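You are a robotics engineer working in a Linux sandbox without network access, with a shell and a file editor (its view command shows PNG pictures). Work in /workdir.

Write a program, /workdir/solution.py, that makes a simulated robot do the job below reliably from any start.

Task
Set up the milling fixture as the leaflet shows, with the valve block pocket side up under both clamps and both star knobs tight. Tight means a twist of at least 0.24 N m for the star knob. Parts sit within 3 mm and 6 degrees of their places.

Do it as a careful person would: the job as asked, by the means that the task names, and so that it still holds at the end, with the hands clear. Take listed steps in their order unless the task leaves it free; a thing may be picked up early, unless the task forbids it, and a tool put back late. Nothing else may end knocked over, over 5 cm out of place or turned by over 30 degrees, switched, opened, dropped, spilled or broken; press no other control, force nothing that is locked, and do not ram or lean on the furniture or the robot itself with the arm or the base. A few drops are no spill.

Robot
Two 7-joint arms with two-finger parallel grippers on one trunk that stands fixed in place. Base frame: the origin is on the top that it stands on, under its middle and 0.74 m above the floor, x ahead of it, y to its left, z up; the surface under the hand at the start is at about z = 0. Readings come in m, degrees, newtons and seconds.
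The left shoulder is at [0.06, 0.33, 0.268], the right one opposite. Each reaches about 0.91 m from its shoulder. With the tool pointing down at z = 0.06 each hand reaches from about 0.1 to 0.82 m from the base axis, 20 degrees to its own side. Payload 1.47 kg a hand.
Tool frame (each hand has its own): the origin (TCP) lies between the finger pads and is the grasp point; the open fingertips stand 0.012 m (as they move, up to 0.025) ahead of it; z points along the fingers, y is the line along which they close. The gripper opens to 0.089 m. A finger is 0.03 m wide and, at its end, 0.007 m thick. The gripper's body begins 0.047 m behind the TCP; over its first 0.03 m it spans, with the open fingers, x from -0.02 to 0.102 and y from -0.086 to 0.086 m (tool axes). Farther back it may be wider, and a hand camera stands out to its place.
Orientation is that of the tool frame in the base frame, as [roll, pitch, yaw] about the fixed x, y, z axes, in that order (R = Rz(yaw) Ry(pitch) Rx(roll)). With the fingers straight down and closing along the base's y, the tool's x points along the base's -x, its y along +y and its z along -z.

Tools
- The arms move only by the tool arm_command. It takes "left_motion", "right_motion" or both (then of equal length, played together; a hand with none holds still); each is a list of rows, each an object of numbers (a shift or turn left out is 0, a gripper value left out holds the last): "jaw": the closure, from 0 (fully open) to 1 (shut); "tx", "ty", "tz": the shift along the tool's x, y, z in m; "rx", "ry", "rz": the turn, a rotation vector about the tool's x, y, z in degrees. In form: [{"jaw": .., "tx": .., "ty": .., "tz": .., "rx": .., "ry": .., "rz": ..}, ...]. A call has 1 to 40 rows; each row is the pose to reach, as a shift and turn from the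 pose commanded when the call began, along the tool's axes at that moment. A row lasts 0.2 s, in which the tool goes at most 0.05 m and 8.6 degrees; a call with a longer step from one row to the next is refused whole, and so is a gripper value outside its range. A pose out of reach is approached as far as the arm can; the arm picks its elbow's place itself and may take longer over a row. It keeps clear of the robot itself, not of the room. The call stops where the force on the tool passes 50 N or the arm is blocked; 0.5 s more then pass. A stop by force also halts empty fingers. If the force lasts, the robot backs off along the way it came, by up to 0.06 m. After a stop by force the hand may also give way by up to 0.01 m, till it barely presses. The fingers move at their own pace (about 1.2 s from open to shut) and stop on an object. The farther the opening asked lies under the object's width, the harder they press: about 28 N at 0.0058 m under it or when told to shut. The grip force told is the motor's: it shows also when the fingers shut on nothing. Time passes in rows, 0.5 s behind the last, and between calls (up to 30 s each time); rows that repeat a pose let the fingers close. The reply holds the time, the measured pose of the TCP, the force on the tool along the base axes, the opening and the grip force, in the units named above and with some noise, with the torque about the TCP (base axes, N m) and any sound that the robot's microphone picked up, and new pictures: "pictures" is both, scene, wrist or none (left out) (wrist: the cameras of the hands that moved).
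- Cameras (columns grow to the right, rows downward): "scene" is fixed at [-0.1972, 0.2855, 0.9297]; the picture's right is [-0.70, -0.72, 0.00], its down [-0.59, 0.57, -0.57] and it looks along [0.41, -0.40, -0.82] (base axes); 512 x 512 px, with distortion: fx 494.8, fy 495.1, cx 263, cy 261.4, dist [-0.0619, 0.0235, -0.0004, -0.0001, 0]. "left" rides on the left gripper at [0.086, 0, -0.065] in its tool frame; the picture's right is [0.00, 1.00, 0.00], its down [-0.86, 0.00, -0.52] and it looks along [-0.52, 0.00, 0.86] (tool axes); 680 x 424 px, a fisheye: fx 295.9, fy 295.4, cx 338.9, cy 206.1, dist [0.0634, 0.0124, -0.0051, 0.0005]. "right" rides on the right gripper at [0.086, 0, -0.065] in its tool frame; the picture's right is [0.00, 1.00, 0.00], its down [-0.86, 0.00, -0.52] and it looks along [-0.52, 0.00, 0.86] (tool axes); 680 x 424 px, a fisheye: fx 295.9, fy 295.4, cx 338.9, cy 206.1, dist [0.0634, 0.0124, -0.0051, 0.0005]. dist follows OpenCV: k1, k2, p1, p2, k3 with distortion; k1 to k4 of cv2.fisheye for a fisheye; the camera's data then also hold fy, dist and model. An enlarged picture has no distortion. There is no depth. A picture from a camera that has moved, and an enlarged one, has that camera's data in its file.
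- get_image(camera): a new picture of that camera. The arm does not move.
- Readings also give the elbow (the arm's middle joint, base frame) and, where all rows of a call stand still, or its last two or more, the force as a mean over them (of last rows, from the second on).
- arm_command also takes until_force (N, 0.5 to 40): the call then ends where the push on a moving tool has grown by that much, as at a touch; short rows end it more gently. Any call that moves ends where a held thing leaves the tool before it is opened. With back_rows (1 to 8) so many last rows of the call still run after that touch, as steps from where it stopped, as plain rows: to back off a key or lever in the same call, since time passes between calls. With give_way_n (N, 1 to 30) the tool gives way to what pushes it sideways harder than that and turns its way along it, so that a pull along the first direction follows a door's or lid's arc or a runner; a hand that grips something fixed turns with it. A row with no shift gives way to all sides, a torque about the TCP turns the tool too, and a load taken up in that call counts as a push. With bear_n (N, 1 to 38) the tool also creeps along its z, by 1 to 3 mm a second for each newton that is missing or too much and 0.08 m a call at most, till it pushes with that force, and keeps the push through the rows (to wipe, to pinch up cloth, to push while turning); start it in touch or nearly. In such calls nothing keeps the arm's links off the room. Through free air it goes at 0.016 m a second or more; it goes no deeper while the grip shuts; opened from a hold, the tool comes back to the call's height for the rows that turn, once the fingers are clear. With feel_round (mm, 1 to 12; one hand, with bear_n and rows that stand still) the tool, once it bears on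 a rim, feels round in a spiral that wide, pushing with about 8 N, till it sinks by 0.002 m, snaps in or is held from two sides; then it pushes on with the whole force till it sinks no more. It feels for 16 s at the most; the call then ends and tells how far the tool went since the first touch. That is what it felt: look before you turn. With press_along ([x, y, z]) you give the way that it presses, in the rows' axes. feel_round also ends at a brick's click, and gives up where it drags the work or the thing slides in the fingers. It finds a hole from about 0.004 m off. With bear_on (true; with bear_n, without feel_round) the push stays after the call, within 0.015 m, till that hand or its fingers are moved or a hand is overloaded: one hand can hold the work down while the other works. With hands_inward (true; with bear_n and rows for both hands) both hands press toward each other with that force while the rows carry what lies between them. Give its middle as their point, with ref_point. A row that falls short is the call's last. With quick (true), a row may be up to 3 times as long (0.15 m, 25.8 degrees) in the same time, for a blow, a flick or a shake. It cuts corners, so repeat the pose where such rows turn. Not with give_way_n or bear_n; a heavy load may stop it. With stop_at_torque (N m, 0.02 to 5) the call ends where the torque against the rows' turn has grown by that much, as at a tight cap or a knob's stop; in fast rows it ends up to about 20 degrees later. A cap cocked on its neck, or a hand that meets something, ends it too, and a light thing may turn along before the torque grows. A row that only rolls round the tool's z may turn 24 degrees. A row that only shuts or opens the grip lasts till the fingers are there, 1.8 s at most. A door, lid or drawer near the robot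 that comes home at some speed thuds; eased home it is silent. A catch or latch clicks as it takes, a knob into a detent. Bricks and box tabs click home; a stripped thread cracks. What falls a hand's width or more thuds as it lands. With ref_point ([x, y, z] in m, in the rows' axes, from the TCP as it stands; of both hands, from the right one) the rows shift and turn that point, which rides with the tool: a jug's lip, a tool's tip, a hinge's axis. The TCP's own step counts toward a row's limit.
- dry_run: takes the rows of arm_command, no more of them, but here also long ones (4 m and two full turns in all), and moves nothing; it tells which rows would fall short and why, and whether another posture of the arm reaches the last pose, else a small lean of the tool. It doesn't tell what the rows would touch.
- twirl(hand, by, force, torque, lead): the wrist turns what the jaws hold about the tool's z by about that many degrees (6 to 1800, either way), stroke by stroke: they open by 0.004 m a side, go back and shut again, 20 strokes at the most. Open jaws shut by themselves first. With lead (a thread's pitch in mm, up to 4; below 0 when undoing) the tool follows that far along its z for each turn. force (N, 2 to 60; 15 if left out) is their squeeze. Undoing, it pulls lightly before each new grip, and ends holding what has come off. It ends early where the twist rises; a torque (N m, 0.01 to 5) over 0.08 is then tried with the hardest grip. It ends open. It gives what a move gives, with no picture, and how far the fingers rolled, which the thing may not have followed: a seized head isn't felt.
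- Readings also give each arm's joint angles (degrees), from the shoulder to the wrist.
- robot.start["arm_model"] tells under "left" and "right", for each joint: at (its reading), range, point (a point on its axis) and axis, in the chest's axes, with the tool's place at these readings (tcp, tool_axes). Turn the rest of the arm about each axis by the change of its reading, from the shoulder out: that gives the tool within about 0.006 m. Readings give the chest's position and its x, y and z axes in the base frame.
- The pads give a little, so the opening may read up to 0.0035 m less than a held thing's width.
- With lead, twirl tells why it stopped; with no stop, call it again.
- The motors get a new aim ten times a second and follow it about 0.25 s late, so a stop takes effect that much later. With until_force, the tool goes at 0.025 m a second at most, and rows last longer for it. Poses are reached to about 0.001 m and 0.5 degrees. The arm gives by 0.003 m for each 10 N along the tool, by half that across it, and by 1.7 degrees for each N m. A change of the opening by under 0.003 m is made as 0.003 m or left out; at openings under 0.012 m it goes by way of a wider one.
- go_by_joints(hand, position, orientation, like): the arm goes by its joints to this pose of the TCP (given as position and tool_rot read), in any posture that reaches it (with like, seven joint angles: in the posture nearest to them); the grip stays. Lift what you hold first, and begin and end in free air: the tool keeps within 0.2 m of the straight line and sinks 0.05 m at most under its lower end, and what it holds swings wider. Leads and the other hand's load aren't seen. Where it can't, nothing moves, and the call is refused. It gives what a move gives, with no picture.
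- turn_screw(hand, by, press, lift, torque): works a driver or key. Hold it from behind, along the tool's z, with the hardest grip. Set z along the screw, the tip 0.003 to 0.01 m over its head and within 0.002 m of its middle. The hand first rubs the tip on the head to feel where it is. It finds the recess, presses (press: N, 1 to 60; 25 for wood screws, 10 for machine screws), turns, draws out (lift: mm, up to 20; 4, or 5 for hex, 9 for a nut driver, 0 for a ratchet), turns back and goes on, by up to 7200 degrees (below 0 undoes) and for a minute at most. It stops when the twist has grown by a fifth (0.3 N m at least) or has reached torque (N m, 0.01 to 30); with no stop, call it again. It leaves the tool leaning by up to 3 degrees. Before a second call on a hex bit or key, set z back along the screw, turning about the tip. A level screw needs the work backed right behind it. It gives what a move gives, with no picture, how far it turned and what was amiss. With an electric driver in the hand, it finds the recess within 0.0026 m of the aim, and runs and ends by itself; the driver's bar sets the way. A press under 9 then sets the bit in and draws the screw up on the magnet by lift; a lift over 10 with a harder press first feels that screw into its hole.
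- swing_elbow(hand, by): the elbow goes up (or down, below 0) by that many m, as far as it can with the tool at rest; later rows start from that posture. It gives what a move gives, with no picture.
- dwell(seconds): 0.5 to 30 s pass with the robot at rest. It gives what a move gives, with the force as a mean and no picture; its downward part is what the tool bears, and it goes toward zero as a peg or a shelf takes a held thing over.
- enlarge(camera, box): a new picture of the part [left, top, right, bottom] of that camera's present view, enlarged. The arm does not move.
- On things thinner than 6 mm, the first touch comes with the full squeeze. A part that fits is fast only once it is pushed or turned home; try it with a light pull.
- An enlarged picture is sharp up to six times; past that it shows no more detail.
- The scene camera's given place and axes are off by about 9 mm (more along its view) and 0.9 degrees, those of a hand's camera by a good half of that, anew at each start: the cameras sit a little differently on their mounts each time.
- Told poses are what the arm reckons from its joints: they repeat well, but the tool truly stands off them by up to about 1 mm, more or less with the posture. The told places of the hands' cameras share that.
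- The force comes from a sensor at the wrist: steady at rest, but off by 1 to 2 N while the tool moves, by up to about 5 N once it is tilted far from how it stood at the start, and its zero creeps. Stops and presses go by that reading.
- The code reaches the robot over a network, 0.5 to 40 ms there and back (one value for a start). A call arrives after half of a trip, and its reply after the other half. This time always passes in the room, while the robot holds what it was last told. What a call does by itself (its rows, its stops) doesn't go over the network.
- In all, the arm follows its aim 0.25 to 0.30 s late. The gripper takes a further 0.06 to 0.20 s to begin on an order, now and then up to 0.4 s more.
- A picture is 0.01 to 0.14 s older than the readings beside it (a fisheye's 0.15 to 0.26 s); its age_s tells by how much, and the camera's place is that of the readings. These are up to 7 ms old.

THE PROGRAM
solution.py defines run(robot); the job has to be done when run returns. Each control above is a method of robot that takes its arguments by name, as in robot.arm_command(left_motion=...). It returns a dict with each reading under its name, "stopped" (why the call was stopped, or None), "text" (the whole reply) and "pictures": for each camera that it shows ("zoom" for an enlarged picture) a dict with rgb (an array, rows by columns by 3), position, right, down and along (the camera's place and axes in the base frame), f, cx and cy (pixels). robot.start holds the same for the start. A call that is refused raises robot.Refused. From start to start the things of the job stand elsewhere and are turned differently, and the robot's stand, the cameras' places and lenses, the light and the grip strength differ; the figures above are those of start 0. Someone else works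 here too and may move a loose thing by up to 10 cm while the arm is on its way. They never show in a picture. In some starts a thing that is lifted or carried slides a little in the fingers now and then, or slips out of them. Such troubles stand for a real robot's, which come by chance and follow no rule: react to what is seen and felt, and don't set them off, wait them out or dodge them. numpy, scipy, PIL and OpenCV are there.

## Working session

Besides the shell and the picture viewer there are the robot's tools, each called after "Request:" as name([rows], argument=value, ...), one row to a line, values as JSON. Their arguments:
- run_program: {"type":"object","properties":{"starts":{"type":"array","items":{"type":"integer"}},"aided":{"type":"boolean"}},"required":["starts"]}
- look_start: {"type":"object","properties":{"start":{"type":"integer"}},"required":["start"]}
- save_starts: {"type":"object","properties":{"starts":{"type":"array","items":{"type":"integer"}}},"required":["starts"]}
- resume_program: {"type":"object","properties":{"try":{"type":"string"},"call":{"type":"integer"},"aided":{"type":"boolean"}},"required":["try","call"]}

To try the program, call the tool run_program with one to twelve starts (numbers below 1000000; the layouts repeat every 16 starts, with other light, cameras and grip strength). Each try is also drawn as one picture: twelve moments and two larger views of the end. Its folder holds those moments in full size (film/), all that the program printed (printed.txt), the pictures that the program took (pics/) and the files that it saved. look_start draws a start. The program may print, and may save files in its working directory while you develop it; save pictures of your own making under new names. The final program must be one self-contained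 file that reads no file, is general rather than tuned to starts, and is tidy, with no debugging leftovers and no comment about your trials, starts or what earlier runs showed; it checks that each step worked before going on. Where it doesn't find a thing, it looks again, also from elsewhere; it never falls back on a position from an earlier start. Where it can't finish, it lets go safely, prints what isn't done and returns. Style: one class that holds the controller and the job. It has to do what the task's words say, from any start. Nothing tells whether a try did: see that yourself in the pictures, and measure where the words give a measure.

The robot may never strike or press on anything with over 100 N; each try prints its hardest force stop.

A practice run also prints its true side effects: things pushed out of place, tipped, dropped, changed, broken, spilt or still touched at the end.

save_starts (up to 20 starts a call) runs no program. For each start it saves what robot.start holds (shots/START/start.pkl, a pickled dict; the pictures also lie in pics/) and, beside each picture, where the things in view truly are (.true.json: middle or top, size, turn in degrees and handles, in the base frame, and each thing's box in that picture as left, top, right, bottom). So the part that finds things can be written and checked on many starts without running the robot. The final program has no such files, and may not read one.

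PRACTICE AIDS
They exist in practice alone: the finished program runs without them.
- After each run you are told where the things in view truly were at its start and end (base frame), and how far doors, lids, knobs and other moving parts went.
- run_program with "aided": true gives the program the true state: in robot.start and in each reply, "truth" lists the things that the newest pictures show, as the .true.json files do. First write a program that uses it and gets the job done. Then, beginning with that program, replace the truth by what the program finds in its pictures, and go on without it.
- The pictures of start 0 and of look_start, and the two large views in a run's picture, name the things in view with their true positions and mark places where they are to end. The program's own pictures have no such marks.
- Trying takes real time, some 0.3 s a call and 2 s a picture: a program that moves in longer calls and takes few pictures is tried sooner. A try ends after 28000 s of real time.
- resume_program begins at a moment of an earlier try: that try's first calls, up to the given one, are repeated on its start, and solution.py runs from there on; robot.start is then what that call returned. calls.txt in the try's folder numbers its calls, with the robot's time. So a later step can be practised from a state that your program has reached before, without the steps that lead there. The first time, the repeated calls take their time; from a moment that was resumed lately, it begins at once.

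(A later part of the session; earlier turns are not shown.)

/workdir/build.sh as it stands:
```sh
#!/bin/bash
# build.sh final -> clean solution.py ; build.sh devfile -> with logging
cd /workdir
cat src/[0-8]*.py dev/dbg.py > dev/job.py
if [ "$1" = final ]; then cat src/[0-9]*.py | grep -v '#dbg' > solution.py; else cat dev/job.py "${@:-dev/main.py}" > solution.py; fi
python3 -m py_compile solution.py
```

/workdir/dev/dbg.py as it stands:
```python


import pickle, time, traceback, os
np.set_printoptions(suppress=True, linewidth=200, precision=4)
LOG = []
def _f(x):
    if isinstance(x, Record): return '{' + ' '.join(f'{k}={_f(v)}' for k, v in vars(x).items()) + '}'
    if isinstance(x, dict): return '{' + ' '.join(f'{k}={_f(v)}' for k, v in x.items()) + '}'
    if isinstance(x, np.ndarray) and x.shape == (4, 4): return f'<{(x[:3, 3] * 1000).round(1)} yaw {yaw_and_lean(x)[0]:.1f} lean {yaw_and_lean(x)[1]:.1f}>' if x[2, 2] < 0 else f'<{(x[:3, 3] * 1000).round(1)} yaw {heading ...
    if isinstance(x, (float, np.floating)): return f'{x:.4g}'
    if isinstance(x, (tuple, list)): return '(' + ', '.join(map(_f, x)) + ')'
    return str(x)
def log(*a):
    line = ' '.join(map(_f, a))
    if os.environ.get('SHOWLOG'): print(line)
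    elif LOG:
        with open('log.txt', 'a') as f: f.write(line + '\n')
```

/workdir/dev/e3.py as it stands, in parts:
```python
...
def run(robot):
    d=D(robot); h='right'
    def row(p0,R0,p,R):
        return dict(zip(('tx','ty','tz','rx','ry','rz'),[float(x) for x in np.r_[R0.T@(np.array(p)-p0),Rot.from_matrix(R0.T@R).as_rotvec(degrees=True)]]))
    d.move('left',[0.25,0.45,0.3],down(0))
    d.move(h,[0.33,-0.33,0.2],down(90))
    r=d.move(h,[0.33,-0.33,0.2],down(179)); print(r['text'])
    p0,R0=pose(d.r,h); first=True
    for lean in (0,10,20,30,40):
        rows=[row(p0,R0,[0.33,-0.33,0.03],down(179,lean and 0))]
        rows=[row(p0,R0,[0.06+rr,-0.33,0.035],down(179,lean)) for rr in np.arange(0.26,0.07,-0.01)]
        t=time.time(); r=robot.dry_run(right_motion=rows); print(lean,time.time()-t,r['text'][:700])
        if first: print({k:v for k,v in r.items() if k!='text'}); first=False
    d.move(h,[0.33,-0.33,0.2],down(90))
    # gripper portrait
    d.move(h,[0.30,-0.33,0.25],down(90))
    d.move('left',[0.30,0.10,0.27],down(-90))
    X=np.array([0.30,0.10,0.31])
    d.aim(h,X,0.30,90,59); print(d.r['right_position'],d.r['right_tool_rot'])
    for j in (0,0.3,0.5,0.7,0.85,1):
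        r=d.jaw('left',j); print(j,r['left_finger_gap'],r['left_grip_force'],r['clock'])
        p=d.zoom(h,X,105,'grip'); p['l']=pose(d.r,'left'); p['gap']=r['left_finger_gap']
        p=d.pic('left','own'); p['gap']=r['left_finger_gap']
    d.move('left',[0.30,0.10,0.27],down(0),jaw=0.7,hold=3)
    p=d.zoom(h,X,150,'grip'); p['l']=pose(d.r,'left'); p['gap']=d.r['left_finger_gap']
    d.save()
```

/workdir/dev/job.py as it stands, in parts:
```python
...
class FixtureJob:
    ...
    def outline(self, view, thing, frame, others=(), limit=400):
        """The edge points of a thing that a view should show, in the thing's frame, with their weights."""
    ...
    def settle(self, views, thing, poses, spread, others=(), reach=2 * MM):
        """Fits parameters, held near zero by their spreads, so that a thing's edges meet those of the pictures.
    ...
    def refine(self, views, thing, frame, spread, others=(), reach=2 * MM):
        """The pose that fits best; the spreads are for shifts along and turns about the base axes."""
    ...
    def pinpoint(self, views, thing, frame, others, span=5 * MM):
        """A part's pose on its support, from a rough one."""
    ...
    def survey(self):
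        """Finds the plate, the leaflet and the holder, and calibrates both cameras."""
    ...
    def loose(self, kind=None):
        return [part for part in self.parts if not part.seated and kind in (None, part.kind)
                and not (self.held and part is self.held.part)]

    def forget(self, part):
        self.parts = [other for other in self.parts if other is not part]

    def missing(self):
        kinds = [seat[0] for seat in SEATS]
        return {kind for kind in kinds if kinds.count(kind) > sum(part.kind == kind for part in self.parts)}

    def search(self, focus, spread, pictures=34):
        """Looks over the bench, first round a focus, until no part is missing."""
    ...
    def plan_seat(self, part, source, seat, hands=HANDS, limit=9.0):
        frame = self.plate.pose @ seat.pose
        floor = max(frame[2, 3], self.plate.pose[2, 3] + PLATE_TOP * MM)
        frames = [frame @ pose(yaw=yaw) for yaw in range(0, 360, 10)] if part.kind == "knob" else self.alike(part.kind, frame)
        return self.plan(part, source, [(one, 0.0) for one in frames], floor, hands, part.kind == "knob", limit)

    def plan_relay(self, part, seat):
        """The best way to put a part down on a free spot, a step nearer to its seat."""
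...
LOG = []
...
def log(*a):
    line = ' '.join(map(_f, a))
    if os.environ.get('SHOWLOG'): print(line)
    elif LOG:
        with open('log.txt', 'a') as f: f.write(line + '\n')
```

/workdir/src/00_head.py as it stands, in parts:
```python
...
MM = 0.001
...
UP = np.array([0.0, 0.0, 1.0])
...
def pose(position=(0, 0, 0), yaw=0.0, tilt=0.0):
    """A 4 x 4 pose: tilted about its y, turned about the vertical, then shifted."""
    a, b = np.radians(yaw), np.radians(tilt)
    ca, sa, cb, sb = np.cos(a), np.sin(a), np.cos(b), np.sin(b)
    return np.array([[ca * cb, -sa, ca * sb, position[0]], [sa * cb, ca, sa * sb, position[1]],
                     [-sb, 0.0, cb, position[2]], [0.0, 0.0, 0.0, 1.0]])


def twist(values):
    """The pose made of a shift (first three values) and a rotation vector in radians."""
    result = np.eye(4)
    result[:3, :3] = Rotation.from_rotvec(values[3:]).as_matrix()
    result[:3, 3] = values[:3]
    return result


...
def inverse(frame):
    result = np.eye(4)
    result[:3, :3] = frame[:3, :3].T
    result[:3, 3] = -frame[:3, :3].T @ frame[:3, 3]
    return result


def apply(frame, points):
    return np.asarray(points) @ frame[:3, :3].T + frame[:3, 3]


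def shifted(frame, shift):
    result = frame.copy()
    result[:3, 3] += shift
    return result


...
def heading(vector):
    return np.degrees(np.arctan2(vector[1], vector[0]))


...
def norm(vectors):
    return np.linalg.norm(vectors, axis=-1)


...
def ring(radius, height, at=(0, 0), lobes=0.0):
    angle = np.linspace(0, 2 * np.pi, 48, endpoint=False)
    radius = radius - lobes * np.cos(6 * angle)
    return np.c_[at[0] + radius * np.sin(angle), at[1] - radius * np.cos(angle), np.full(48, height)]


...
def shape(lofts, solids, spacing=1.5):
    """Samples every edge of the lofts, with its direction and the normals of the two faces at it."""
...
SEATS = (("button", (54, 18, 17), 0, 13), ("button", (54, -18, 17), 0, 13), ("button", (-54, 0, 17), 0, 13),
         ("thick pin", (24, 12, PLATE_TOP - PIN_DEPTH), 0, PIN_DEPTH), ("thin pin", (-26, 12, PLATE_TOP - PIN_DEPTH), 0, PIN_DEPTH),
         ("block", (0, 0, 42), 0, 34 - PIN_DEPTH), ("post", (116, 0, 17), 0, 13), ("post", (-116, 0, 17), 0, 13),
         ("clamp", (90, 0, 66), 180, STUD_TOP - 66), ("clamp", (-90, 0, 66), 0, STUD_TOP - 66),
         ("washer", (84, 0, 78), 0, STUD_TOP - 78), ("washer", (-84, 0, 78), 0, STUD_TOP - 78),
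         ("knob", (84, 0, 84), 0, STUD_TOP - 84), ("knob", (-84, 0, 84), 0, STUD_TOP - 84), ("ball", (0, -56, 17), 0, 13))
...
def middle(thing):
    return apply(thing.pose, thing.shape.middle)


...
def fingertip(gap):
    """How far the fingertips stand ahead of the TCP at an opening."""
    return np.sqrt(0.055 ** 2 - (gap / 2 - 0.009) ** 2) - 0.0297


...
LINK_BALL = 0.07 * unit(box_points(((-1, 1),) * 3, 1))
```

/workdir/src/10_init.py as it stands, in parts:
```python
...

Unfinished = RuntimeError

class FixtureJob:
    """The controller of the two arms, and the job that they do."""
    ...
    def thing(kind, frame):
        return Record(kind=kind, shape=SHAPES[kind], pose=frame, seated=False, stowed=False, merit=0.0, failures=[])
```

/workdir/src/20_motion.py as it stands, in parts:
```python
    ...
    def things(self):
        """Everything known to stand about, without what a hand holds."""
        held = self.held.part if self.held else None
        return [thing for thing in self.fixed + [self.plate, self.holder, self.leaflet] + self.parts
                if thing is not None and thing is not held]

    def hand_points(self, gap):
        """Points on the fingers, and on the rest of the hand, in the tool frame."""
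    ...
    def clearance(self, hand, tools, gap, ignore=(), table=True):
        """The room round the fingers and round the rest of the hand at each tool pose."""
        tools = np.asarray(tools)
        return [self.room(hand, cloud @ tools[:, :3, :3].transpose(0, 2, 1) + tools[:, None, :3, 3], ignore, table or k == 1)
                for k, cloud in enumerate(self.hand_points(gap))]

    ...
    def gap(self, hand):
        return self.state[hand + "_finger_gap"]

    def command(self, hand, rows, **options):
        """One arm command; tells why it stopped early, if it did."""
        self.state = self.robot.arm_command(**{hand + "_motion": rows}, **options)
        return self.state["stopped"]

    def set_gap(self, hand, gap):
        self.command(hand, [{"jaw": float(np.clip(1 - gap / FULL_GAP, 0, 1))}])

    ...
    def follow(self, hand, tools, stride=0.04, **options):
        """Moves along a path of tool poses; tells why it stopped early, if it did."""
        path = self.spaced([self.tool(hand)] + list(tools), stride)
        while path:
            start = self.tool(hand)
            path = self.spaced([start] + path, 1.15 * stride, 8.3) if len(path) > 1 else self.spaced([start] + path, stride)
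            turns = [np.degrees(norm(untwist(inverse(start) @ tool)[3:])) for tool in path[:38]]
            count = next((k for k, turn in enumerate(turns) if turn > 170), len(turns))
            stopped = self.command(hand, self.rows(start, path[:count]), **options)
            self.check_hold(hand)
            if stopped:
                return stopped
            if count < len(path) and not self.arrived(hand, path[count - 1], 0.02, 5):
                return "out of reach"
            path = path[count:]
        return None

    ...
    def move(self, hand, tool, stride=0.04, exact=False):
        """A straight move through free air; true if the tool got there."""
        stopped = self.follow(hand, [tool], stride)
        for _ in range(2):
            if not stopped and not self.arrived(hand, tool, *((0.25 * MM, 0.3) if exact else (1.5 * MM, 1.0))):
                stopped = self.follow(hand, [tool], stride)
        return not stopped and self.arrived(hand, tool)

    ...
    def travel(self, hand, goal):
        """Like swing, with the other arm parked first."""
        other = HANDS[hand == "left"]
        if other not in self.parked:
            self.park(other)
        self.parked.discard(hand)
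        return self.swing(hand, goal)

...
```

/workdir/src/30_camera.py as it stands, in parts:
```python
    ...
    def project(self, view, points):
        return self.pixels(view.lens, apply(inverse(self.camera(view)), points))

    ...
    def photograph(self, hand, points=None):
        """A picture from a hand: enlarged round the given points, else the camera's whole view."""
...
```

View /workdir/start0/pics/000_scene.png

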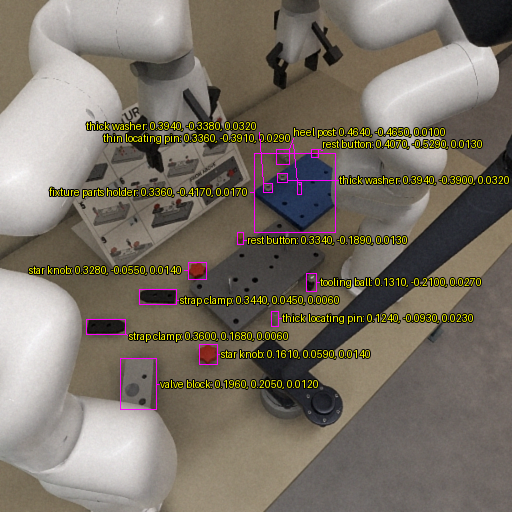

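```bash
cd /workdir && ls runs runs/011_start0 tmp; cat dev/e5.py; cat > dev/e7.py <<'EOF'


def run(robot):
    LOG.append(1)
    J = FixtureJob(robot)
    views = []
    shoot = J.photograph
    def keep(*a, **k):
        v = shoot(*a, **k); views.append(v); return v
    J.photograph = keep
    try:
        J.survey()
        n = len(views)
        log('clock', J.state['clock'], n)
        J.search(J.plate.pose[:3, 3], np.array([0.2, 0.3]))
        log('clock', J.state['clock'], len(views))
    except Exception:
        log(traceback.format_exc()); print(traceback.format_exc())
    print('missing', J.missing(), 'views', len(views), 'clock', J.state['clock'])
    for p in J.parts: log(p.kind, middle(p), round(p.pose[2, 2], 1), heading(p.pose[:3, 0]), p.merit)
    for v in views: v.cache = {}
    del J.photograph
    J.robot = None; J.last_fit = None; J.doubts = []
    pickle.dump((views, vars(J)), open('job.pkl', 'wb'))
EOF
./build.sh dev/e7.py
```

```text
runs:
002_start1
003_start0
004_start0
005_start0
006_start0
007_start8
008_start0
008_start3
008_start7
009_start14
010_start0
010_start3
011_start0
011_start12
011_start14
011_start2
011_start4
011_start7

runs/011_start0:
calls.txt
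film
film.png
pics
printed.txt
solution.py
survey.pkl

tmp:
B.pkl
a.png
all.txt
b.png
ba.py
ba2.py
ba8_left.pkl
ba8_right.pkl
ba_left.pkl
ba_right.pkl
d0.png
d12.png
d14.png
d2.png
d4.png
d7.png
m0.png
m1.png
m2.png
m3.png
mont.py
o1
o2
prof.py


import pickle,time
def run(robot):
    J=FixtureJob(robot); V=[]
    def add(v,tag,target=None):
        if v is None: print('no view',tag,target); return
        v.tag=tag; v.target=target; V.append(v)
    for h in HANDS:
        if J.tool(h)[2,3]<0.33: J.move(h,shifted(J.tool(h),UP*(0.33-J.tool(h)[2,3])))
    for h in HANDS:
        s=np.sign(J.bases[h][1])
        add(J.overview(0.15 if J.plate is None else J.plate.pose[1,3]+0.12*s,[h]),'over')
        if J.plate is None:
            f=J.spot_plate(V[-1])
            if f is None:
                print('second overview'); add(J.overview(-0.15,[h]),'over'); f=J.spot_plate(V[-1])
            J.plate=J.thing('plate',f)
            if abs(f[1,3]-0.15)>0.2: add(J.overview(f[1,3],[h]),'over')
            sc,f=J.spot_leaflet([v for v in V if v.tag=='over']); J.leaflet=J.thing('leaflet',f); print('leaflet',round(sc,2),f[:3,3].round(3))
        for v in J.calibrate_on_plate(h): add(v,'cal')
        print(h,h in J.calibrated,J.plate.pose[:3,3].round(4),round(heading(J.plate.pose[:3,0]),2))
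        y0=J.plate.pose[1,3]
        T=[(x,y0+y) for k,y in enumerate(np.arange(-0.44,0.45,0.22)[::-1]) for x in ((0.17,0.42) if k%2 else (0.42,0.17))]
        for x,y in T:
            if y*s<0: continue
            X=np.array([x,y,0])
            add(J.look_from(J.viewpoints(X,0.44,0,[h],lowest=0.2),X+ring(0.175,0)),'tile',X)
    for v in V: v.cache={}
    pickle.dump((V,{k:v for k,v in robot.start.items()}),open('survey.pkl','wb'))
```

Request:
run_program(starts=[0,1,3,12])

```text
start 0: the program ran to its end; ended at 1 s after 1 calls; force stops 0; side effects: none; picture: runs/012_start0/film.png
truly, at the start (base frame, m): rest button middle [0.334, -0.189, 0.013], turned 49.0 degrees; rest button middle [0.107, -0.552, 0.013], turned 30.0 degrees; rest button middle [0.407, -0.529, 0.013], turned -77.0 degrees; thick locating pin middle [0.124, -0.093, 0.023], turned -91.0 degrees; thin locating pin middle [0.336, -0.391, 0.029], turned -89.0 degrees; tooling ball middle [0.131, -0.21, 0.027], turned 47.0 degrees; valve block middle [0.196, 0.205, 0.012], turned -41.0 degrees; heel post middle [0.464, -0.465, 0.01], turned -105.0 degrees; strap clamp middle [0.344, 0.045, 0.006], turned -136.0 degrees; thick washer middle [0.394, -0.338, 0.032], turned -89.0 degrees; heel post middle [0.143, -0.401, 0.028], turned -108.0 degrees; strap clamp middle [0.36, 0.168, 0.006], turned 47.0 degrees; thick washer middle [0.394, -0.39, 0.032], turned -89.0 degrees; star knob middle [0.328, -0.055, 0.014], turned 31.0 degrees; star knob middle [0.161, 0.059, 0.014], turned -13.0 degrees; fixture parts holder middle [0.336, -0.417, 0.017], turned -89.0 degrees
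truly, at the end (base frame, m): rest button middle [0.334, -0.189, 0.013], turned 49.0 degrees; rest button middle [0.107, -0.552, 0.013], turned 30.0 degrees; rest button middle [0.407, -0.529, 0.013], turned -77.0 degrees; thick locating pin middle [0.124, -0.093, 0.023], turned -91.0 degrees; thin locating pin middle [0.336, -0.391, 0.029], turned -89.0 degrees; tooling ball middle [0.131, -0.21, 0.027], turned 47.0 degrees; valve block middle [0.196, 0.205, 0.012], turned -41.0 degrees; heel post middle [0.464, -0.465, 0.01], turned -105.0 degrees; strap clamp middle [0.344, 0.045, 0.006], turned -136.0 degrees; thick washer middle [0.394, -0.338, 0.032], turned -89.0 degrees; heel post middle [0.143, -0.401, 0.028], turned -108.0 degrees; strap clamp middle [0.36, 0.168, 0.006], turned 47.0 degrees; thick washer middle [0.394, -0.39, 0.032], turned -89.0 degrees; star knob middle [0.328, -0.055, 0.014], turned 31.0 degrees; star knob middle [0.161, 0.059, 0.014], turned -13.0 degrees; fixture parts holder middle [0.336, -0.417, 0.017], turned -89.0 degrees
Traceback (most recent call last):
  File "solution.py", line 1491, in run
    J.survey()
    ~~~~~~~~^^
  File "solution.py", line 1171, in survey
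    self.move(hand, shifted(self.tool(hand), UP * max(0.0, 0.33 - self.tool(hand)[2, 3])))
    ~~~~~~~~~^^^^^^^^^^^^^^^^^^^^^^^^^^^^^^^^^^^^^^^^^^^^^^^^^^^^^^^^^^^^^^^^^^^^^^^^^^^^^
  File "solution.py", line 511, in move
    stopped = self.follow(hand, [tool], stride)
  File "solution.py", line 497, in follow
    self.check_hold(hand)
    ^^^^^^^^^^^^^^^
AttributeError: 'FixtureJob' object has no attribute 'check_hold'

missing {'post', 'knob', 'washer', 'ball', 'thick pin', 'clamp', 'button', 'block', 'thin pin'} views 0 clock 1.3

start 1: the program ran to its end; ended at 1 s after 1 calls; force stops 0; side effects: none; picture: runs/012_start1/film.png
truly, at the start (base frame, m): rest button middle [0.421, -0.377, 0.013], turned 175.0 degrees; rest button middle [0.155, -0.341, 0.013], turned -136.0 degrees; rest button middle [0.375, -0.214, 0.013], turned -96.0 degrees; thick locating pin middle [0.214, -0.22, 0.023], turned -97.0 degrees; thin locating pin middle [0.275, -0.332, 0.029], turned -88.0 degrees; tooling ball middle [0.422, -0.208, 0.027], turned 38.0 degrees; valve block middle [0.422, 0.366, 0.012], turned 88.0 degrees; heel post middle [0.397, -0.445, 0.028], turned 2.0 degrees; strap clamp middle [0.163, 0.096, 0.006], turned -114.0 degrees; thick washer middle [0.331, -0.278, 0.032], turned -88.0 degrees; heel post middle [0.191, -0.476, 0.028], turned -95.0 degrees; strap clamp middle [0.403, 0.048, 0.006], turned 125.0 degrees; thick washer middle [0.333, -0.33, 0.032], turned -88.0 degrees; star knob middle [0.438, 0.224, 0.014], turned -160.0 degrees; star knob middle [0.196, 0.232, 0.014], turned -130.0 degrees; leaflet middle [0.558, -0.064, 0.133], turned -88.0 degrees
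truly, at the end (base frame, m): rest button middle [0.421, -0.377, 0.013], turned 175.0 degrees; rest button middle [0.155, -0.341, 0.013], turned -136.0 degrees; rest button middle [0.375, -0.214, 0.013], turned -96.0 degrees; thick locating pin middle [0.214, -0.22, 0.023], turned -97.0 degrees; thin locating pin middle [0.275, -0.332, 0.029], turned -88.0 degrees; tooling ball middle [0.422, -0.208, 0.027], turned 38.0 degrees; valve block middle [0.422, 0.366, 0.012], turned 88.0 degrees; heel post middle [0.397, -0.445, 0.028], turned 2.0 degrees; strap clamp middle [0.163, 0.096, 0.006], turned -114.0 degrees; thick washer middle [0.331, -0.278, 0.032], turned -88.0 degrees; heel post middle [0.191, -0.476, 0.028], turned -95.0 degrees; strap clamp middle [0.403, 0.048, 0.006], turned 125.0 degrees; thick washer middle [0.333, -0.33, 0.032], turned -88.0 degrees; star knob middle [0.438, 0.224, 0.014], turned -160.0 degrees; star knob middle [0.196, 0.232, 0.014], turned -130.0 degrees; leaflet middle [0.558, -0.064, 0.133], turned -88.0 degrees
Traceback (most recent call last):
  File "solution.py", line 1491, in run
    J.survey()
    ~~~~~~~~^^
  File "solution.py", line 1171, in survey
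    self.move(hand, shifted(self.tool(hand), UP * max(0.0, 0.33 - self.tool(hand)[2, 3])))
    ~~~~~~~~~^^^^^^^^^^^^^^^^^^^^^^^^^^^^^^^^^^^^^^^^^^^^^^^^^^^^^^^^^^^^^^^^^^^^^^^^^^^^^
  File "solution.py", line 511, in move
    stopped = self.follow(hand, [tool], stride)
  File "solution.py", line 497, in follow
    self.check_hold(hand)
    ^^^^^^^^^^^^^^^
AttributeError: 'FixtureJob' object has no attribute 'check_hold'

missing {'thick pin', 'thin pin', 'post', 'washer', 'block', 'clamp', 'button', 'ball', 'knob'} views 0 clock 1.3

start 3: the program ran to its end; ended at 1 s after 1 calls; force stops 0; side effects: none; picture: runs/012_start3/film.png
truly, at the start (base frame, m): rest button middle [0.265, 0.149, 0.013], turned -143.0 degrees; rest button middle [0.094, -0.007, 0.013], turned 123.0 degrees; rest button middle [0.336, 0.27, 0.013], turned 160.0 degrees; thick locating pin middle [0.415, -0.055, 0.023], turned -165.0 degrees; thin locating pin middle [0.313, 0.042, 0.029], turned -87.0 degrees; tooling ball middle [0.167, 0.141, 0.027], turned -178.0 degrees; valve block middle [0.05, 0.513, 0.012], turned -82.0 degrees; heel post middle [0.219, 0.063, 0.028], turned -87.0 degrees; strap clamp middle [0.162, 0.718, 0.006], turned -68.0 degrees; thick washer middle [0.368, 0.097, 0.032], turned -87.0 degrees; heel post middle [0.217, -0.113, 0.028], turned 174.0 degrees; strap clamp middle [0.344, 0.494, 0.006], turned -21.0 degrees; thick washer middle [0.371, 0.045, 0.032], turned -87.0 degrees; star knob middle [0.334, 0.4, 0.014], turned 130.0 degrees; star knob middle [0.376, 0.624, 0.014], turned 62.0 degrees; leaflet middle [0.537, 0.307, 0.133], turned -84.0 degrees
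truly, at the end (base frame, m): rest button middle [0.265, 0.149, 0.013], turned -143.0 degrees; rest button middle [0.094, -0.007, 0.013], turned 123.0 degrees; rest button middle [0.336, 0.27, 0.013], turned 160.0 degrees; thick locating pin middle [0.415, -0.055, 0.023], turned -165.0 degrees; thin locating pin middle [0.313, 0.042, 0.029], turned -87.0 degrees; tooling ball middle [0.167, 0.141, 0.027], turned -178.0 degrees; valve block middle [0.05, 0.513, 0.012], turned -82.0 degrees; heel post middle [0.219, 0.063, 0.028], turned -87.0 degrees; strap clamp middle [0.162, 0.718, 0.006], turned -68.0 degrees; thick washer middle [0.368, 0.097, 0.032], turned -87.0 degrees; heel post middle [0.217, -0.113, 0.028], turned 174.0 degrees; strap clamp middle [0.344, 0.494, 0.006], turned -21.0 degrees; thick washer middle [0.371, 0.045, 0.032], turned -87.0 degrees; star knob middle [0.334, 0.4, 0.014], turned 130.0 degrees; star knob middle [0.376, 0.624, 0.014], turned 62.0 degrees; leaflet middle [0.537, 0.307, 0.133], turned -84.0 degrees
Traceback (most recent call last):
  File "solution.py", line 1491, in run
    J.survey()
    ~~~~~~~~^^
  File "solution.py", line 1171, in survey
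    self.move(hand, shifted(self.tool(hand), UP * max(0.0, 0.33 - self.tool(hand)[2, 3])))
    ~~~~~~~~~^^^^^^^^^^^^^^^^^^^^^^^^^^^^^^^^^^^^^^^^^^^^^^^^^^^^^^^^^^^^^^^^^^^^^^^^^^^^^
  File "solution.py", line 511, in move
    stopped = self.follow(hand, [tool], stride)
  File "solution.py", line 497, in follow
    self.check_hold(hand)
    ^^^^^^^^^^^^^^^
AttributeError: 'FixtureJob' object has no attribute 'check_hold'

missing {'button', 'thick pin', 'washer', 'clamp', 'post', 'block', 'thin pin', 'knob', 'ball'} views 0 clock 0.8

start 12: the program ran to its end; ended at 1 s after 1 calls; force stops 0; side effects: none; picture: runs/012_start12/film.png
truly, at the start (base frame, m): rest button middle [0.247, -0.578, 0.013], turned 8.0 degrees; rest button middle [0.406, -0.416, 0.013], turned -6.0 degrees; rest button middle [0.17, -0.302, 0.013], turned 30.0 degrees; thick locating pin middle [0.124, -0.461, 0.023], turned -48.0 degrees; thin locating pin middle [0.293, -0.393, 0.029], turned -95.0 degrees; tooling ball middle [0.347, -0.561, 0.027], turned 152.0 degrees; valve block middle [0.075, 0.149, 0.012], turned 90.0 degrees; heel post middle [0.325, -0.308, 0.01], turned 87.0 degrees; strap clamp middle [0.418, -0.097, 0.006], turned -23.0 degrees; thick washer middle [0.355, -0.346, 0.032], turned -95.0 degrees; heel post middle [0.402, -0.545, 0.01], turned 56.0 degrees; strap clamp middle [0.126, 0.014, 0.006], turned 40.0 degrees; thick washer middle [0.351, -0.397, 0.032], turned -95.0 degrees; star knob middle [0.591, 0.075, 0.014], turned -9.0 degrees; star knob middle [0.31, 0.091, 0.014], turned -89.0 degrees; fixture parts holder middle [0.291, -0.419, 0.017], turned -95.0 degrees
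truly, at the end (base frame, m): rest button middle [0.247, -0.578, 0.013], turned 8.0 degrees; rest button middle [0.406, -0.416, 0.013], turned -6.0 degrees; rest button middle [0.17, -0.302, 0.013], turned 30.0 degrees; thick locating pin middle [0.124, -0.461, 0.023], turned -48.0 degrees; thin locating pin middle [0.293, -0.393, 0.029], turned -95.0 degrees; tooling ball middle [0.347, -0.561, 0.027], turned 152.0 degrees; valve block middle [0.075, 0.149, 0.012], turned 90.0 degrees; heel post middle [0.325, -0.308, 0.01], turned 87.0 degrees; strap clamp middle [0.418, -0.097, 0.006], turned -23.0 degrees; thick washer middle [0.355, -0.346, 0.032], turned -95.0 degrees; heel post middle [0.402, -0.545, 0.01], turned 56.0 degrees; strap clamp middle [0.126, 0.014, 0.006], turned 40.0 degrees; thick washer middle [0.351, -0.397, 0.032], turned -95.0 degrees; star knob middle [0.591, 0.075, 0.014], turned -9.0 degrees; star knob middle [0.31, 0.091, 0.014], turned -89.0 degrees; fixture parts holder middle [0.291, -0.419, 0.017], turned -95.0 degrees
Traceback (most recent call last):
  File "solution.py", line 1491, in run
    J.survey()
    ~~~~~~~~^^
  File "solution.py", line 1171, in survey
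    self.move(hand, shifted(self.tool(hand), UP * max(0.0, 0.33 - self.tool(hand)[2, 3])))
    ~~~~~~~~~^^^^^^^^^^^^^^^^^^^^^^^^^^^^^^^^^^^^^^^^^^^^^^^^^^^^^^^^^^^^^^^^^^^^^^^^^^^^^
  File "solution.py", line 511, in move
    stopped = self.follow(hand, [tool], stride)
  File "solution.py", line 497, in follow
    self.check_hold(hand)
    ^^^^^^^^^^^^^^^
AttributeError: 'FixtureJob' object has no attribute 'check_hold'

missing {'knob', 'block', 'washer', 'post', 'thin pin', 'button', 'thick pin', 'ball', 'clamp'} views 0 clock 1.3
```

```bash
cd /workdir && cat > src/60_handle.py <<'EOF'

    # ------------------------------------------------------------------------------------- handling

    def check_hold(self, hand):
        """Raises Slipped if the fingers have lost the part that they held."""
        held = self.held
        if held and held.hand == hand:
            if self.state["stopped"]:
                log('    stopped:', self.state["stopped"])  #dbg
                self.state = self.robot.dwell(seconds=1.0)
            if self.gap(hand) < held.gap - 4 * MM:
                self.held = None
                self.forget(held.part)
                raise Slipped(apply(self.tool(hand) @ held.in_hand, held.part.shape.middle))

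    def lower(self, hand, tool, force, stride=3 * MM):
        """Goes to a pose unless something pushes back first; tells how far above the pose the tool ended."""
        self.follow(hand, [tool], stride, until_force=force)
        log('    lower', self.tool(hand)[:3, 3] - tool[:3, 3], self.state["stopped"], self.state[hand + "_wrist_force"])  #dbg
        return self.tool(hand)[2, 3] - tool[2, 3]

    def rise(self, hand, height, stride=0.01):
        return self.move(hand, shifted(self.tool(hand), UP * height), stride)

    def headroom(self, hand, tool, part, opening):
        """How far a tool has to rise from a grasp until its fingers are well above the part and its neighbours."""
        rises = np.arange(0.03, 0.1, 0.005)
        room = self.clearance(hand, [shifted(tool, UP * rise) for rise in rises], opening)[0]
        low = apply(tool, self.hand_points(opening)[0])[:, 2].min()
        clear = (room > 0.015) & (low + rises > apply(part.pose, part.shape.hull)[:, 2].max() + 0.015)
        return rises[clear.argmax()] if clear.any() else rises[-1]

    def pick(self, part, plan):
        """Takes a part as planned, after a last look from just above it; true if it is held."""
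        hand, tool = plan.hand, plan.pick.tool
        height = self.headroom(hand, tool, part, plan.pick.opening)
        if not self.travel(hand, shifted(tool, UP * height)):
            part.failures.append((hand, tool))
            return False
        self.set_gap(hand, max(0.05, plan.pick.opening))
        view = self.photograph(hand, middle(part) + (part.shape.reach + 0.012) * LINK_BALL / 0.07)
        others = [self.plate, self.holder] + self.parts
        frame = self.pinpoint([view], part, part.pose, others, 7 * MM)
        match = self.match(view, part, frame, others)
        log('  hover', frame, (frame[:3, 3] - part.pose[:3, 3]) * 1000, match)  #dbg
        snap('hover', self, view, part, frame)  #dbg
        if match.score < 0.45:
            self.forget(part)
            return False
        tool = frame @ inverse(part.pose) @ tool
        part.pose = frame
        self.set_gap(hand, plan.pick.opening)
        self.move(hand, shifted(tool, UP * (height - 0.01)), exact=True)
        if self.lower(hand, tool, 5, 5 * MM) < 2 * MM and self.move(hand, tool, exact=True):
            self.set_gap(hand, 0)
            log('  grip', self.gap(hand), plan.width, self.state[hand + "_grip_force"], self.state[hand + "_wrist_force"])  #dbg
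            if -4.5 * MM < self.gap(hand) - plan.width < 2 * MM:
                self.held = Record(hand=hand, part=part, gap=self.gap(hand),
                                   in_hand=inverse(self.tool(hand)) @ tool @ plan.in_hand)
                self.rise(hand, 0.035)
                part.stowed = False
                return True
            self.set_gap(hand, plan.pick.opening)
        self.rise(hand, height)
        part.failures.append((hand, tool))
        return False

    def measure_hold(self, view):
        """Finds how the held part truly sits between the pads; tells how well its edges match."""
        held = self.held
        pivot = pose((0, 0, fingertip(held.gap) - 0.006))
        spread = np.r_[np.array([1.0, 0.5, 0.6]) * MM, np.radians([0.4, 1.5, 0.4])]

        def frame(values):
            return view.tool @ pivot @ twist(values) @ inverse(pivot) @ held.in_hand

        values = self.settle([view], held.part, lambda values: [frame(values)], spread, reach=1.5 * MM)
        match = self.match(view, held.part, frame(values))
        log('  in hand', values[:3] * 1000, np.degrees(values[3:]), match)  #dbg
        snap('hold', self, view, held.part, frame(values))  #dbg
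        held.in_hand = inverse(view.tool) @ frame(values)
        return match.score

    def release(self, opening, frame):
        """Lets go of the held part, which then stands at the given pose, and lifts the hand clear of it."""
        held, self.held = self.held, None
        held.part.pose = frame
        self.set_gap(held.hand, opening)
        self.rise(held.hand, self.headroom(held.hand, self.tool(held.hand), held.part, opening))

    def put_down(self, plan):
        """Stands the held part on the bench at the planned spot."""
        hand = plan.hand
        self.travel(hand, shifted(plan.place.tool, UP * 0.03))
        self.measure_hold(self.photograph(hand, self.held_points(0.01)))
        tool = plan.target @ inverse(self.held.in_hand)
        self.move(hand, shifted(tool, UP * 8 * MM), exact=True)
        self.lower(hand, shifted(tool, -UP * 3 * MM), 2.5, 1 * MM)
        self.release(plan.place.opening, plan.target)

    def held_points(self, margin):
        points = apply(self.tool(self.held.hand) @ self.held.in_hand, self.held.part.shape.hull)
        return (points[:, None] + margin * np.r_[np.eye(3), -np.eye(3)]).reshape(-1, 3)

    def insert(self, seat, plan):
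        """Lowers the held part into its seat and lets go; true if it went all the way."""
        hand, part = plan.hand, self.held.part
        plate = self.plates[hand]
        target = plate @ inverse(self.plate.pose) @ plan.target
        if not self.travel(hand, shifted(target @ inverse(self.held.in_hand), UP * (seat.depth + 0.018))):
            return False
        view = self.photograph(hand, np.r_[self.held_points(0.006), target[:3, 3] + UP * seat.depth + ring(0.016, 0)])
        self.measure_hold(view)
        frame = self.refine([view], self.plate, plate, (1.5, 1.5, 0, 0, 0, 0), self.parts)
        log('  plate', (frame[:3, 3] - plate[:3, 3]) * 1000, self.match(view, self.plate, frame, self.parts))  #dbg
        snap('plate', self, view, self.plate, frame)  #dbg
        target = frame @ inverse(plate) @ target
        tool = target @ inverse(self.held.in_hand)
        self.move(hand, shifted(tool, UP * (seat.depth + 4 * MM)), 0.01, exact=True)
        log('    above', self.state[hand + "_wrist_force"])  #dbg
        left = self.lower(hand, shifted(tool, -UP * 4 * MM), 7, 1.5 * MM) - 4 * MM
        if left > 2 * MM:
            self.command(hand, [{}] * 3, bear_n=12, feel_round=4, press_along=(-self.tool(hand)[2, :3]).tolist())
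            log('    feel', self.tool(hand)[:3, 3] - tool[:3, 3], self.state["text"][:600])  #dbg
        if part.kind == "knob":
            self.held = None
            for _ in range(3):
                self.state = self.robot.twirl(hand=hand, by=1800, force=20, torque=0.4, lead=1.25)
                log('    twirl', self.tool(hand)[:3, 3] - tool[:3, 3], self.state["text"][:900])  #dbg
                if self.state["stopped"]:
                    break
            self.held = Record(hand=hand, part=part)
        self.release(plan.place.opening, self.plate.pose @ seat.pose)
        part.seated = True
        view = self.photograph(hand, middle(part) + (part.shape.reach + 0.012) * LINK_BALL / 0.07)
        frame = self.refine([view], part, target, (0.3, 0.3, 3, 0, 0, 1), self.things())
        log('  check', (frame[:3, 3] - target[:3, 3]) * 1000, self.match(view, part, frame, self.things()))  #dbg
        snap('check', self, view, part, frame)  #dbg
        return True
EOF
cat > src/70_job.py <<'EOF'

    # -------------------------------------------------------------------------------------- the job

    def fill(self, seat):
        """Brings a part of the right kind into a seat."""
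        focus = self.plate.pose[:3, 3]
        for _ in range(10):
            if not self.loose(seat.kind):
                self.search(focus, np.array([0.12, 0.12]))
            if not self.loose(seat.kind):
                raise Unfinished(f"no {seat.kind} was found")
            part = min(self.loose(seat.kind), key=lambda part: norm(middle(part) - (self.plate.pose @ seat.pose)[:3, 3]))
            focus = middle(part)
            plan = self.plan_seat(part, part.pose, seat, limit=8.0)
            direct = plan is not None
            plan = plan or self.plan_relay(part, seat)
            log(self.state["clock"], seat.kind, part.pose, direct, plan)  #dbg
            if plan is None:
                raise Unfinished(f"the {seat.kind} cannot be grasped where it lies")
            try:
                if self.pick(part, plan):
                    if not direct:
                        self.put_down(plan)
                    elif self.insert(seat, plan):
                        return
            except Slipped as slip:
                focus = slip.args[0]
                log('  SLIPPED', focus)  #dbg
        raise Unfinished(f"the {seat.kind} would not go into its seat")

    def run(self):
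        seats = [Record(kind=kind, pose=pose(np.array(place) * MM, yaw), depth=depth * MM) for kind, place, yaw, depth in SEATS]
        try:
            self.survey()
            self.search(self.plate.pose[:3, 3], np.array([0.2, 0.3]))
            for part in self.parts: log('found', part.kind, part.pose, part.merit)  #dbg
            for seat in seats:
                self.fill(seat)
        except Unfinished as reason:
            print("Not done:", reason)
EOF
cat > src/99_run.py <<'EOF'


def run(robot):
    FixtureJob(robot).run()
EOF
sed -i 's/^Unfinished = RuntimeError/Unfinished = RuntimeError\nSlipped = InterruptedError/' src/10_init.py
cat >> dev/dbg.py <<'EOF'
SNAPS = []
def snap(tag, J, v, thing, frame):
    if not LOG: return
    im = v.lens['rgb']; s = 400 / im.shape[1]
    out = cv2.resize(im, None, fx=s, fy=s, interpolation=cv2.INTER_AREA)
    out = (255 * (out / 255.) ** 0.7).astype(np.uint8)
    o = J.outline(v, thing, frame, J.things() if tag != 'hold' else (), limit=300)
    if len(o.points):
        for x, y in (J.project(v, apply(frame, o.points)) + 0.5) * s - 0.5:
            if 0 <= x < 400 and 0 <= y < 400: cv2.circle(out, (int(x * 16), int(y * 16)), 8, (0, 255, 0), -1, cv2.LINE_AA, 4)
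    cv2.putText(out, f'{len(SNAPS)} {tag} {thing.kind}', (4, 16), 0, 0.55, (255, 255, 0), 1)
    cv2.imwrite(f's{len(SNAPS):03d}_{tag}.jpg', out[..., ::-1])
    log('      [snap', len(SNAPS), ']')
    SNAPS.append(1)
EOF
cat > dev/main.py <<'EOF'


def run(robot):
    LOG.append(1)
    J = FixtureJob(robot)
    views = []
    shoot = J.photograph
    def keep(*a, **k):
        v = shoot(*a, **k)
        import copy
        w = Record(**{**vars(v), 'cache': {}})
        w.lens = {**v.lens, 'rgb': cv2.imencode('.png', v.lens['rgb'])[1]}
        if w.held: w.held = Record(**{**vars(w.held), 'part': Record(**{**vars(w.held.part), 'shape': None})})
        w.parts = [Record(**{**vars(p), 'shape': None}) for p in J.parts]
        w.holder = J.holder and J.holder.pose
        w.clock = J.state['clock']
        log('      [view', len(views), ']')
        views.append(w); return v
    J.photograph = keep
    t = time.process_time()
    try:
        J.run()
    except Exception:
        log(traceback.format_exc()); print(traceback.format_exc())
    print('seated', sum(p.seated for p in J.parts), 'views', len(views), 'cpu', round(time.process_time() - t))
    del J.photograph
    J.robot = None; J.last_fit = None; J.doubts = []
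    pickle.dump((views, vars(J)), open('job.pkl', 'wb'))
EOF
./build.sh
```

```text
(no output)
```

Request:
run_program(starts=[1,0])

```text
start 1: the program ran to its end; ended at 225 s after 138 calls; force stops 0; side effects: none; picture: runs/013_start1/film.png
truly, at the start (base frame, m): rest button middle [0.421, -0.377, 0.013], turned 175.0 degrees; rest button middle [0.155, -0.341, 0.013], turned -136.0 degrees; rest button middle [0.375, -0.214, 0.013], turned -96.0 degrees; thick locating pin middle [0.214, -0.22, 0.023], turned -97.0 degrees; thin locating pin middle [0.275, -0.332, 0.029], turned -88.0 degrees; tooling ball middle [0.422, -0.208, 0.027], turned 38.0 degrees; valve block middle [0.422, 0.366, 0.012], turned 88.0 degrees; heel post middle [0.397, -0.445, 0.028], turned 2.0 degrees; strap clamp middle [0.163, 0.096, 0.006], turned -114.0 degrees; thick washer middle [0.331, -0.278, 0.032], turned -88.0 degrees; heel post middle [0.191, -0.476, 0.028], turned -95.0 degrees; strap clamp middle [0.403, 0.048, 0.006], turned 125.0 degrees; thick washer middle [0.333, -0.33, 0.032], turned -88.0 degrees; star knob middle [0.438, 0.224, 0.014], turned -160.0 degrees; star knob middle [0.196, 0.232, 0.014], turned -130.0 degrees; leaflet middle [0.558, -0.064, 0.133], turned -88.0 degrees
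truly, at the end (base frame, m): rest button middle [0.421, -0.377, 0.013], turned 175.0 degrees; rest button middle [0.155, -0.341, 0.013], turned -136.0 degrees; rest button middle [0.262, 0.004, 0.03], turned 154.0 degrees; thick locating pin middle [0.214, -0.22, 0.023], turned -97.0 degrees; thin locating pin middle [0.275, -0.332, 0.029], turned -88.0 degrees; tooling ball middle [0.422, -0.208, 0.027], turned 38.0 degrees; valve block middle [0.422, 0.366, 0.012], turned 88.0 degrees; heel post middle [0.397, -0.445, 0.028], turned 2.0 degrees; strap clamp middle [0.163, 0.096, 0.006], turned -114.0 degrees; thick washer middle [0.331, -0.278, 0.032], turned -88.0 degrees; heel post middle [0.191, -0.476, 0.028], turned -95.0 degrees; strap clamp middle [0.403, 0.048, 0.006], turned 125.0 degrees; thick washer middle [0.333, -0.33, 0.032], turned -88.0 degrees; star knob middle [0.438, 0.224, 0.014], turned -160.0 degrees; star knob middle [0.196, 0.232, 0.014], turned -130.0 degrees; leaflet middle [0.558, -0.064, 0.133], turned -88.0 degrees
Not done: the button cannot be grasped where it lies
seated 1 views 35 cpu 50

start 0: the program ran to its end; ended at 336 s after 229 calls; force stops 0; side effects: thin pin is still touched; picture: runs/013_start0/film.png
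truly, at the start (base frame, m): rest button middle [0.334, -0.189, 0.013], turned 49.0 degrees; rest button middle [0.107, -0.552, 0.013], turned 30.0 degrees; rest button middle [0.407, -0.529, 0.013], turned -77.0 degrees; thick locating pin middle [0.124, -0.093, 0.023], turned -91.0 degrees; thin locating pin middle [0.336, -0.391, 0.029], turned -89.0 degrees; tooling ball middle [0.131, -0.21, 0.027], turned 47.0 degrees; valve block middle [0.196, 0.205, 0.012], turned -41.0 degrees; heel post middle [0.464, -0.465, 0.01], turned -105.0 degrees; strap clamp middle [0.344, 0.045, 0.006], turned -136.0 degrees; thick washer middle [0.394, -0.338, 0.032], turned -89.0 degrees; heel post middle [0.143, -0.401, 0.028], turned -108.0 degrees; strap clamp middle [0.36, 0.168, 0.006], turned 47.0 degrees; thick washer middle [0.394, -0.39, 0.032], turned -89.0 degrees; star knob middle [0.328, -0.055, 0.014], turned 31.0 degrees; star knob middle [0.161, 0.059, 0.014], turned -13.0 degrees; fixture parts holder middle [0.336, -0.417, 0.017], turned -89.0 degrees
truly, at the end (base frame, m): rest button middle [0.212, -0.096, 0.03], turned -71.0 degrees; rest button middle [0.23, -0.204, 0.03], turned -161.0 degrees; rest button middle [0.248, -0.096, 0.03], turned -18.0 degrees; thick locating pin middle [0.218, -0.126, 0.039], turned -91.0 degrees; thin locating pin middle [0.257, -0.238, 0.149], turned -149.0 degrees; tooling ball middle [0.131, -0.21, 0.027], turned 47.0 degrees; valve block middle [0.196, 0.205, 0.012], turned -41.0 degrees; heel post middle [0.464, -0.465, 0.01], turned -105.0 degrees; strap clamp middle [0.344, 0.045, 0.006], turned -136.0 degrees; thick washer middle [0.394, -0.338, 0.032], turned -89.0 degrees; heel post middle [0.143,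 -0.401, 0.028], turned -108.0 degrees; strap clamp middle [0.36, 0.168, 0.006], turned 47.0 degrees; thick washer middle [0.394, -0.39, 0.032], turned -89.0 degrees; star knob middle [0.352, -0.139, 0.014], turned 33.0 degrees; star knob middle [0.161, 0.059, 0.014], turned -13.0 degrees; fixture parts holder middle [0.336, -0.417, 0.017], turned -89.0 degrees
Not done: no thin pin was found
seated 4 views 41 cpu 44
```

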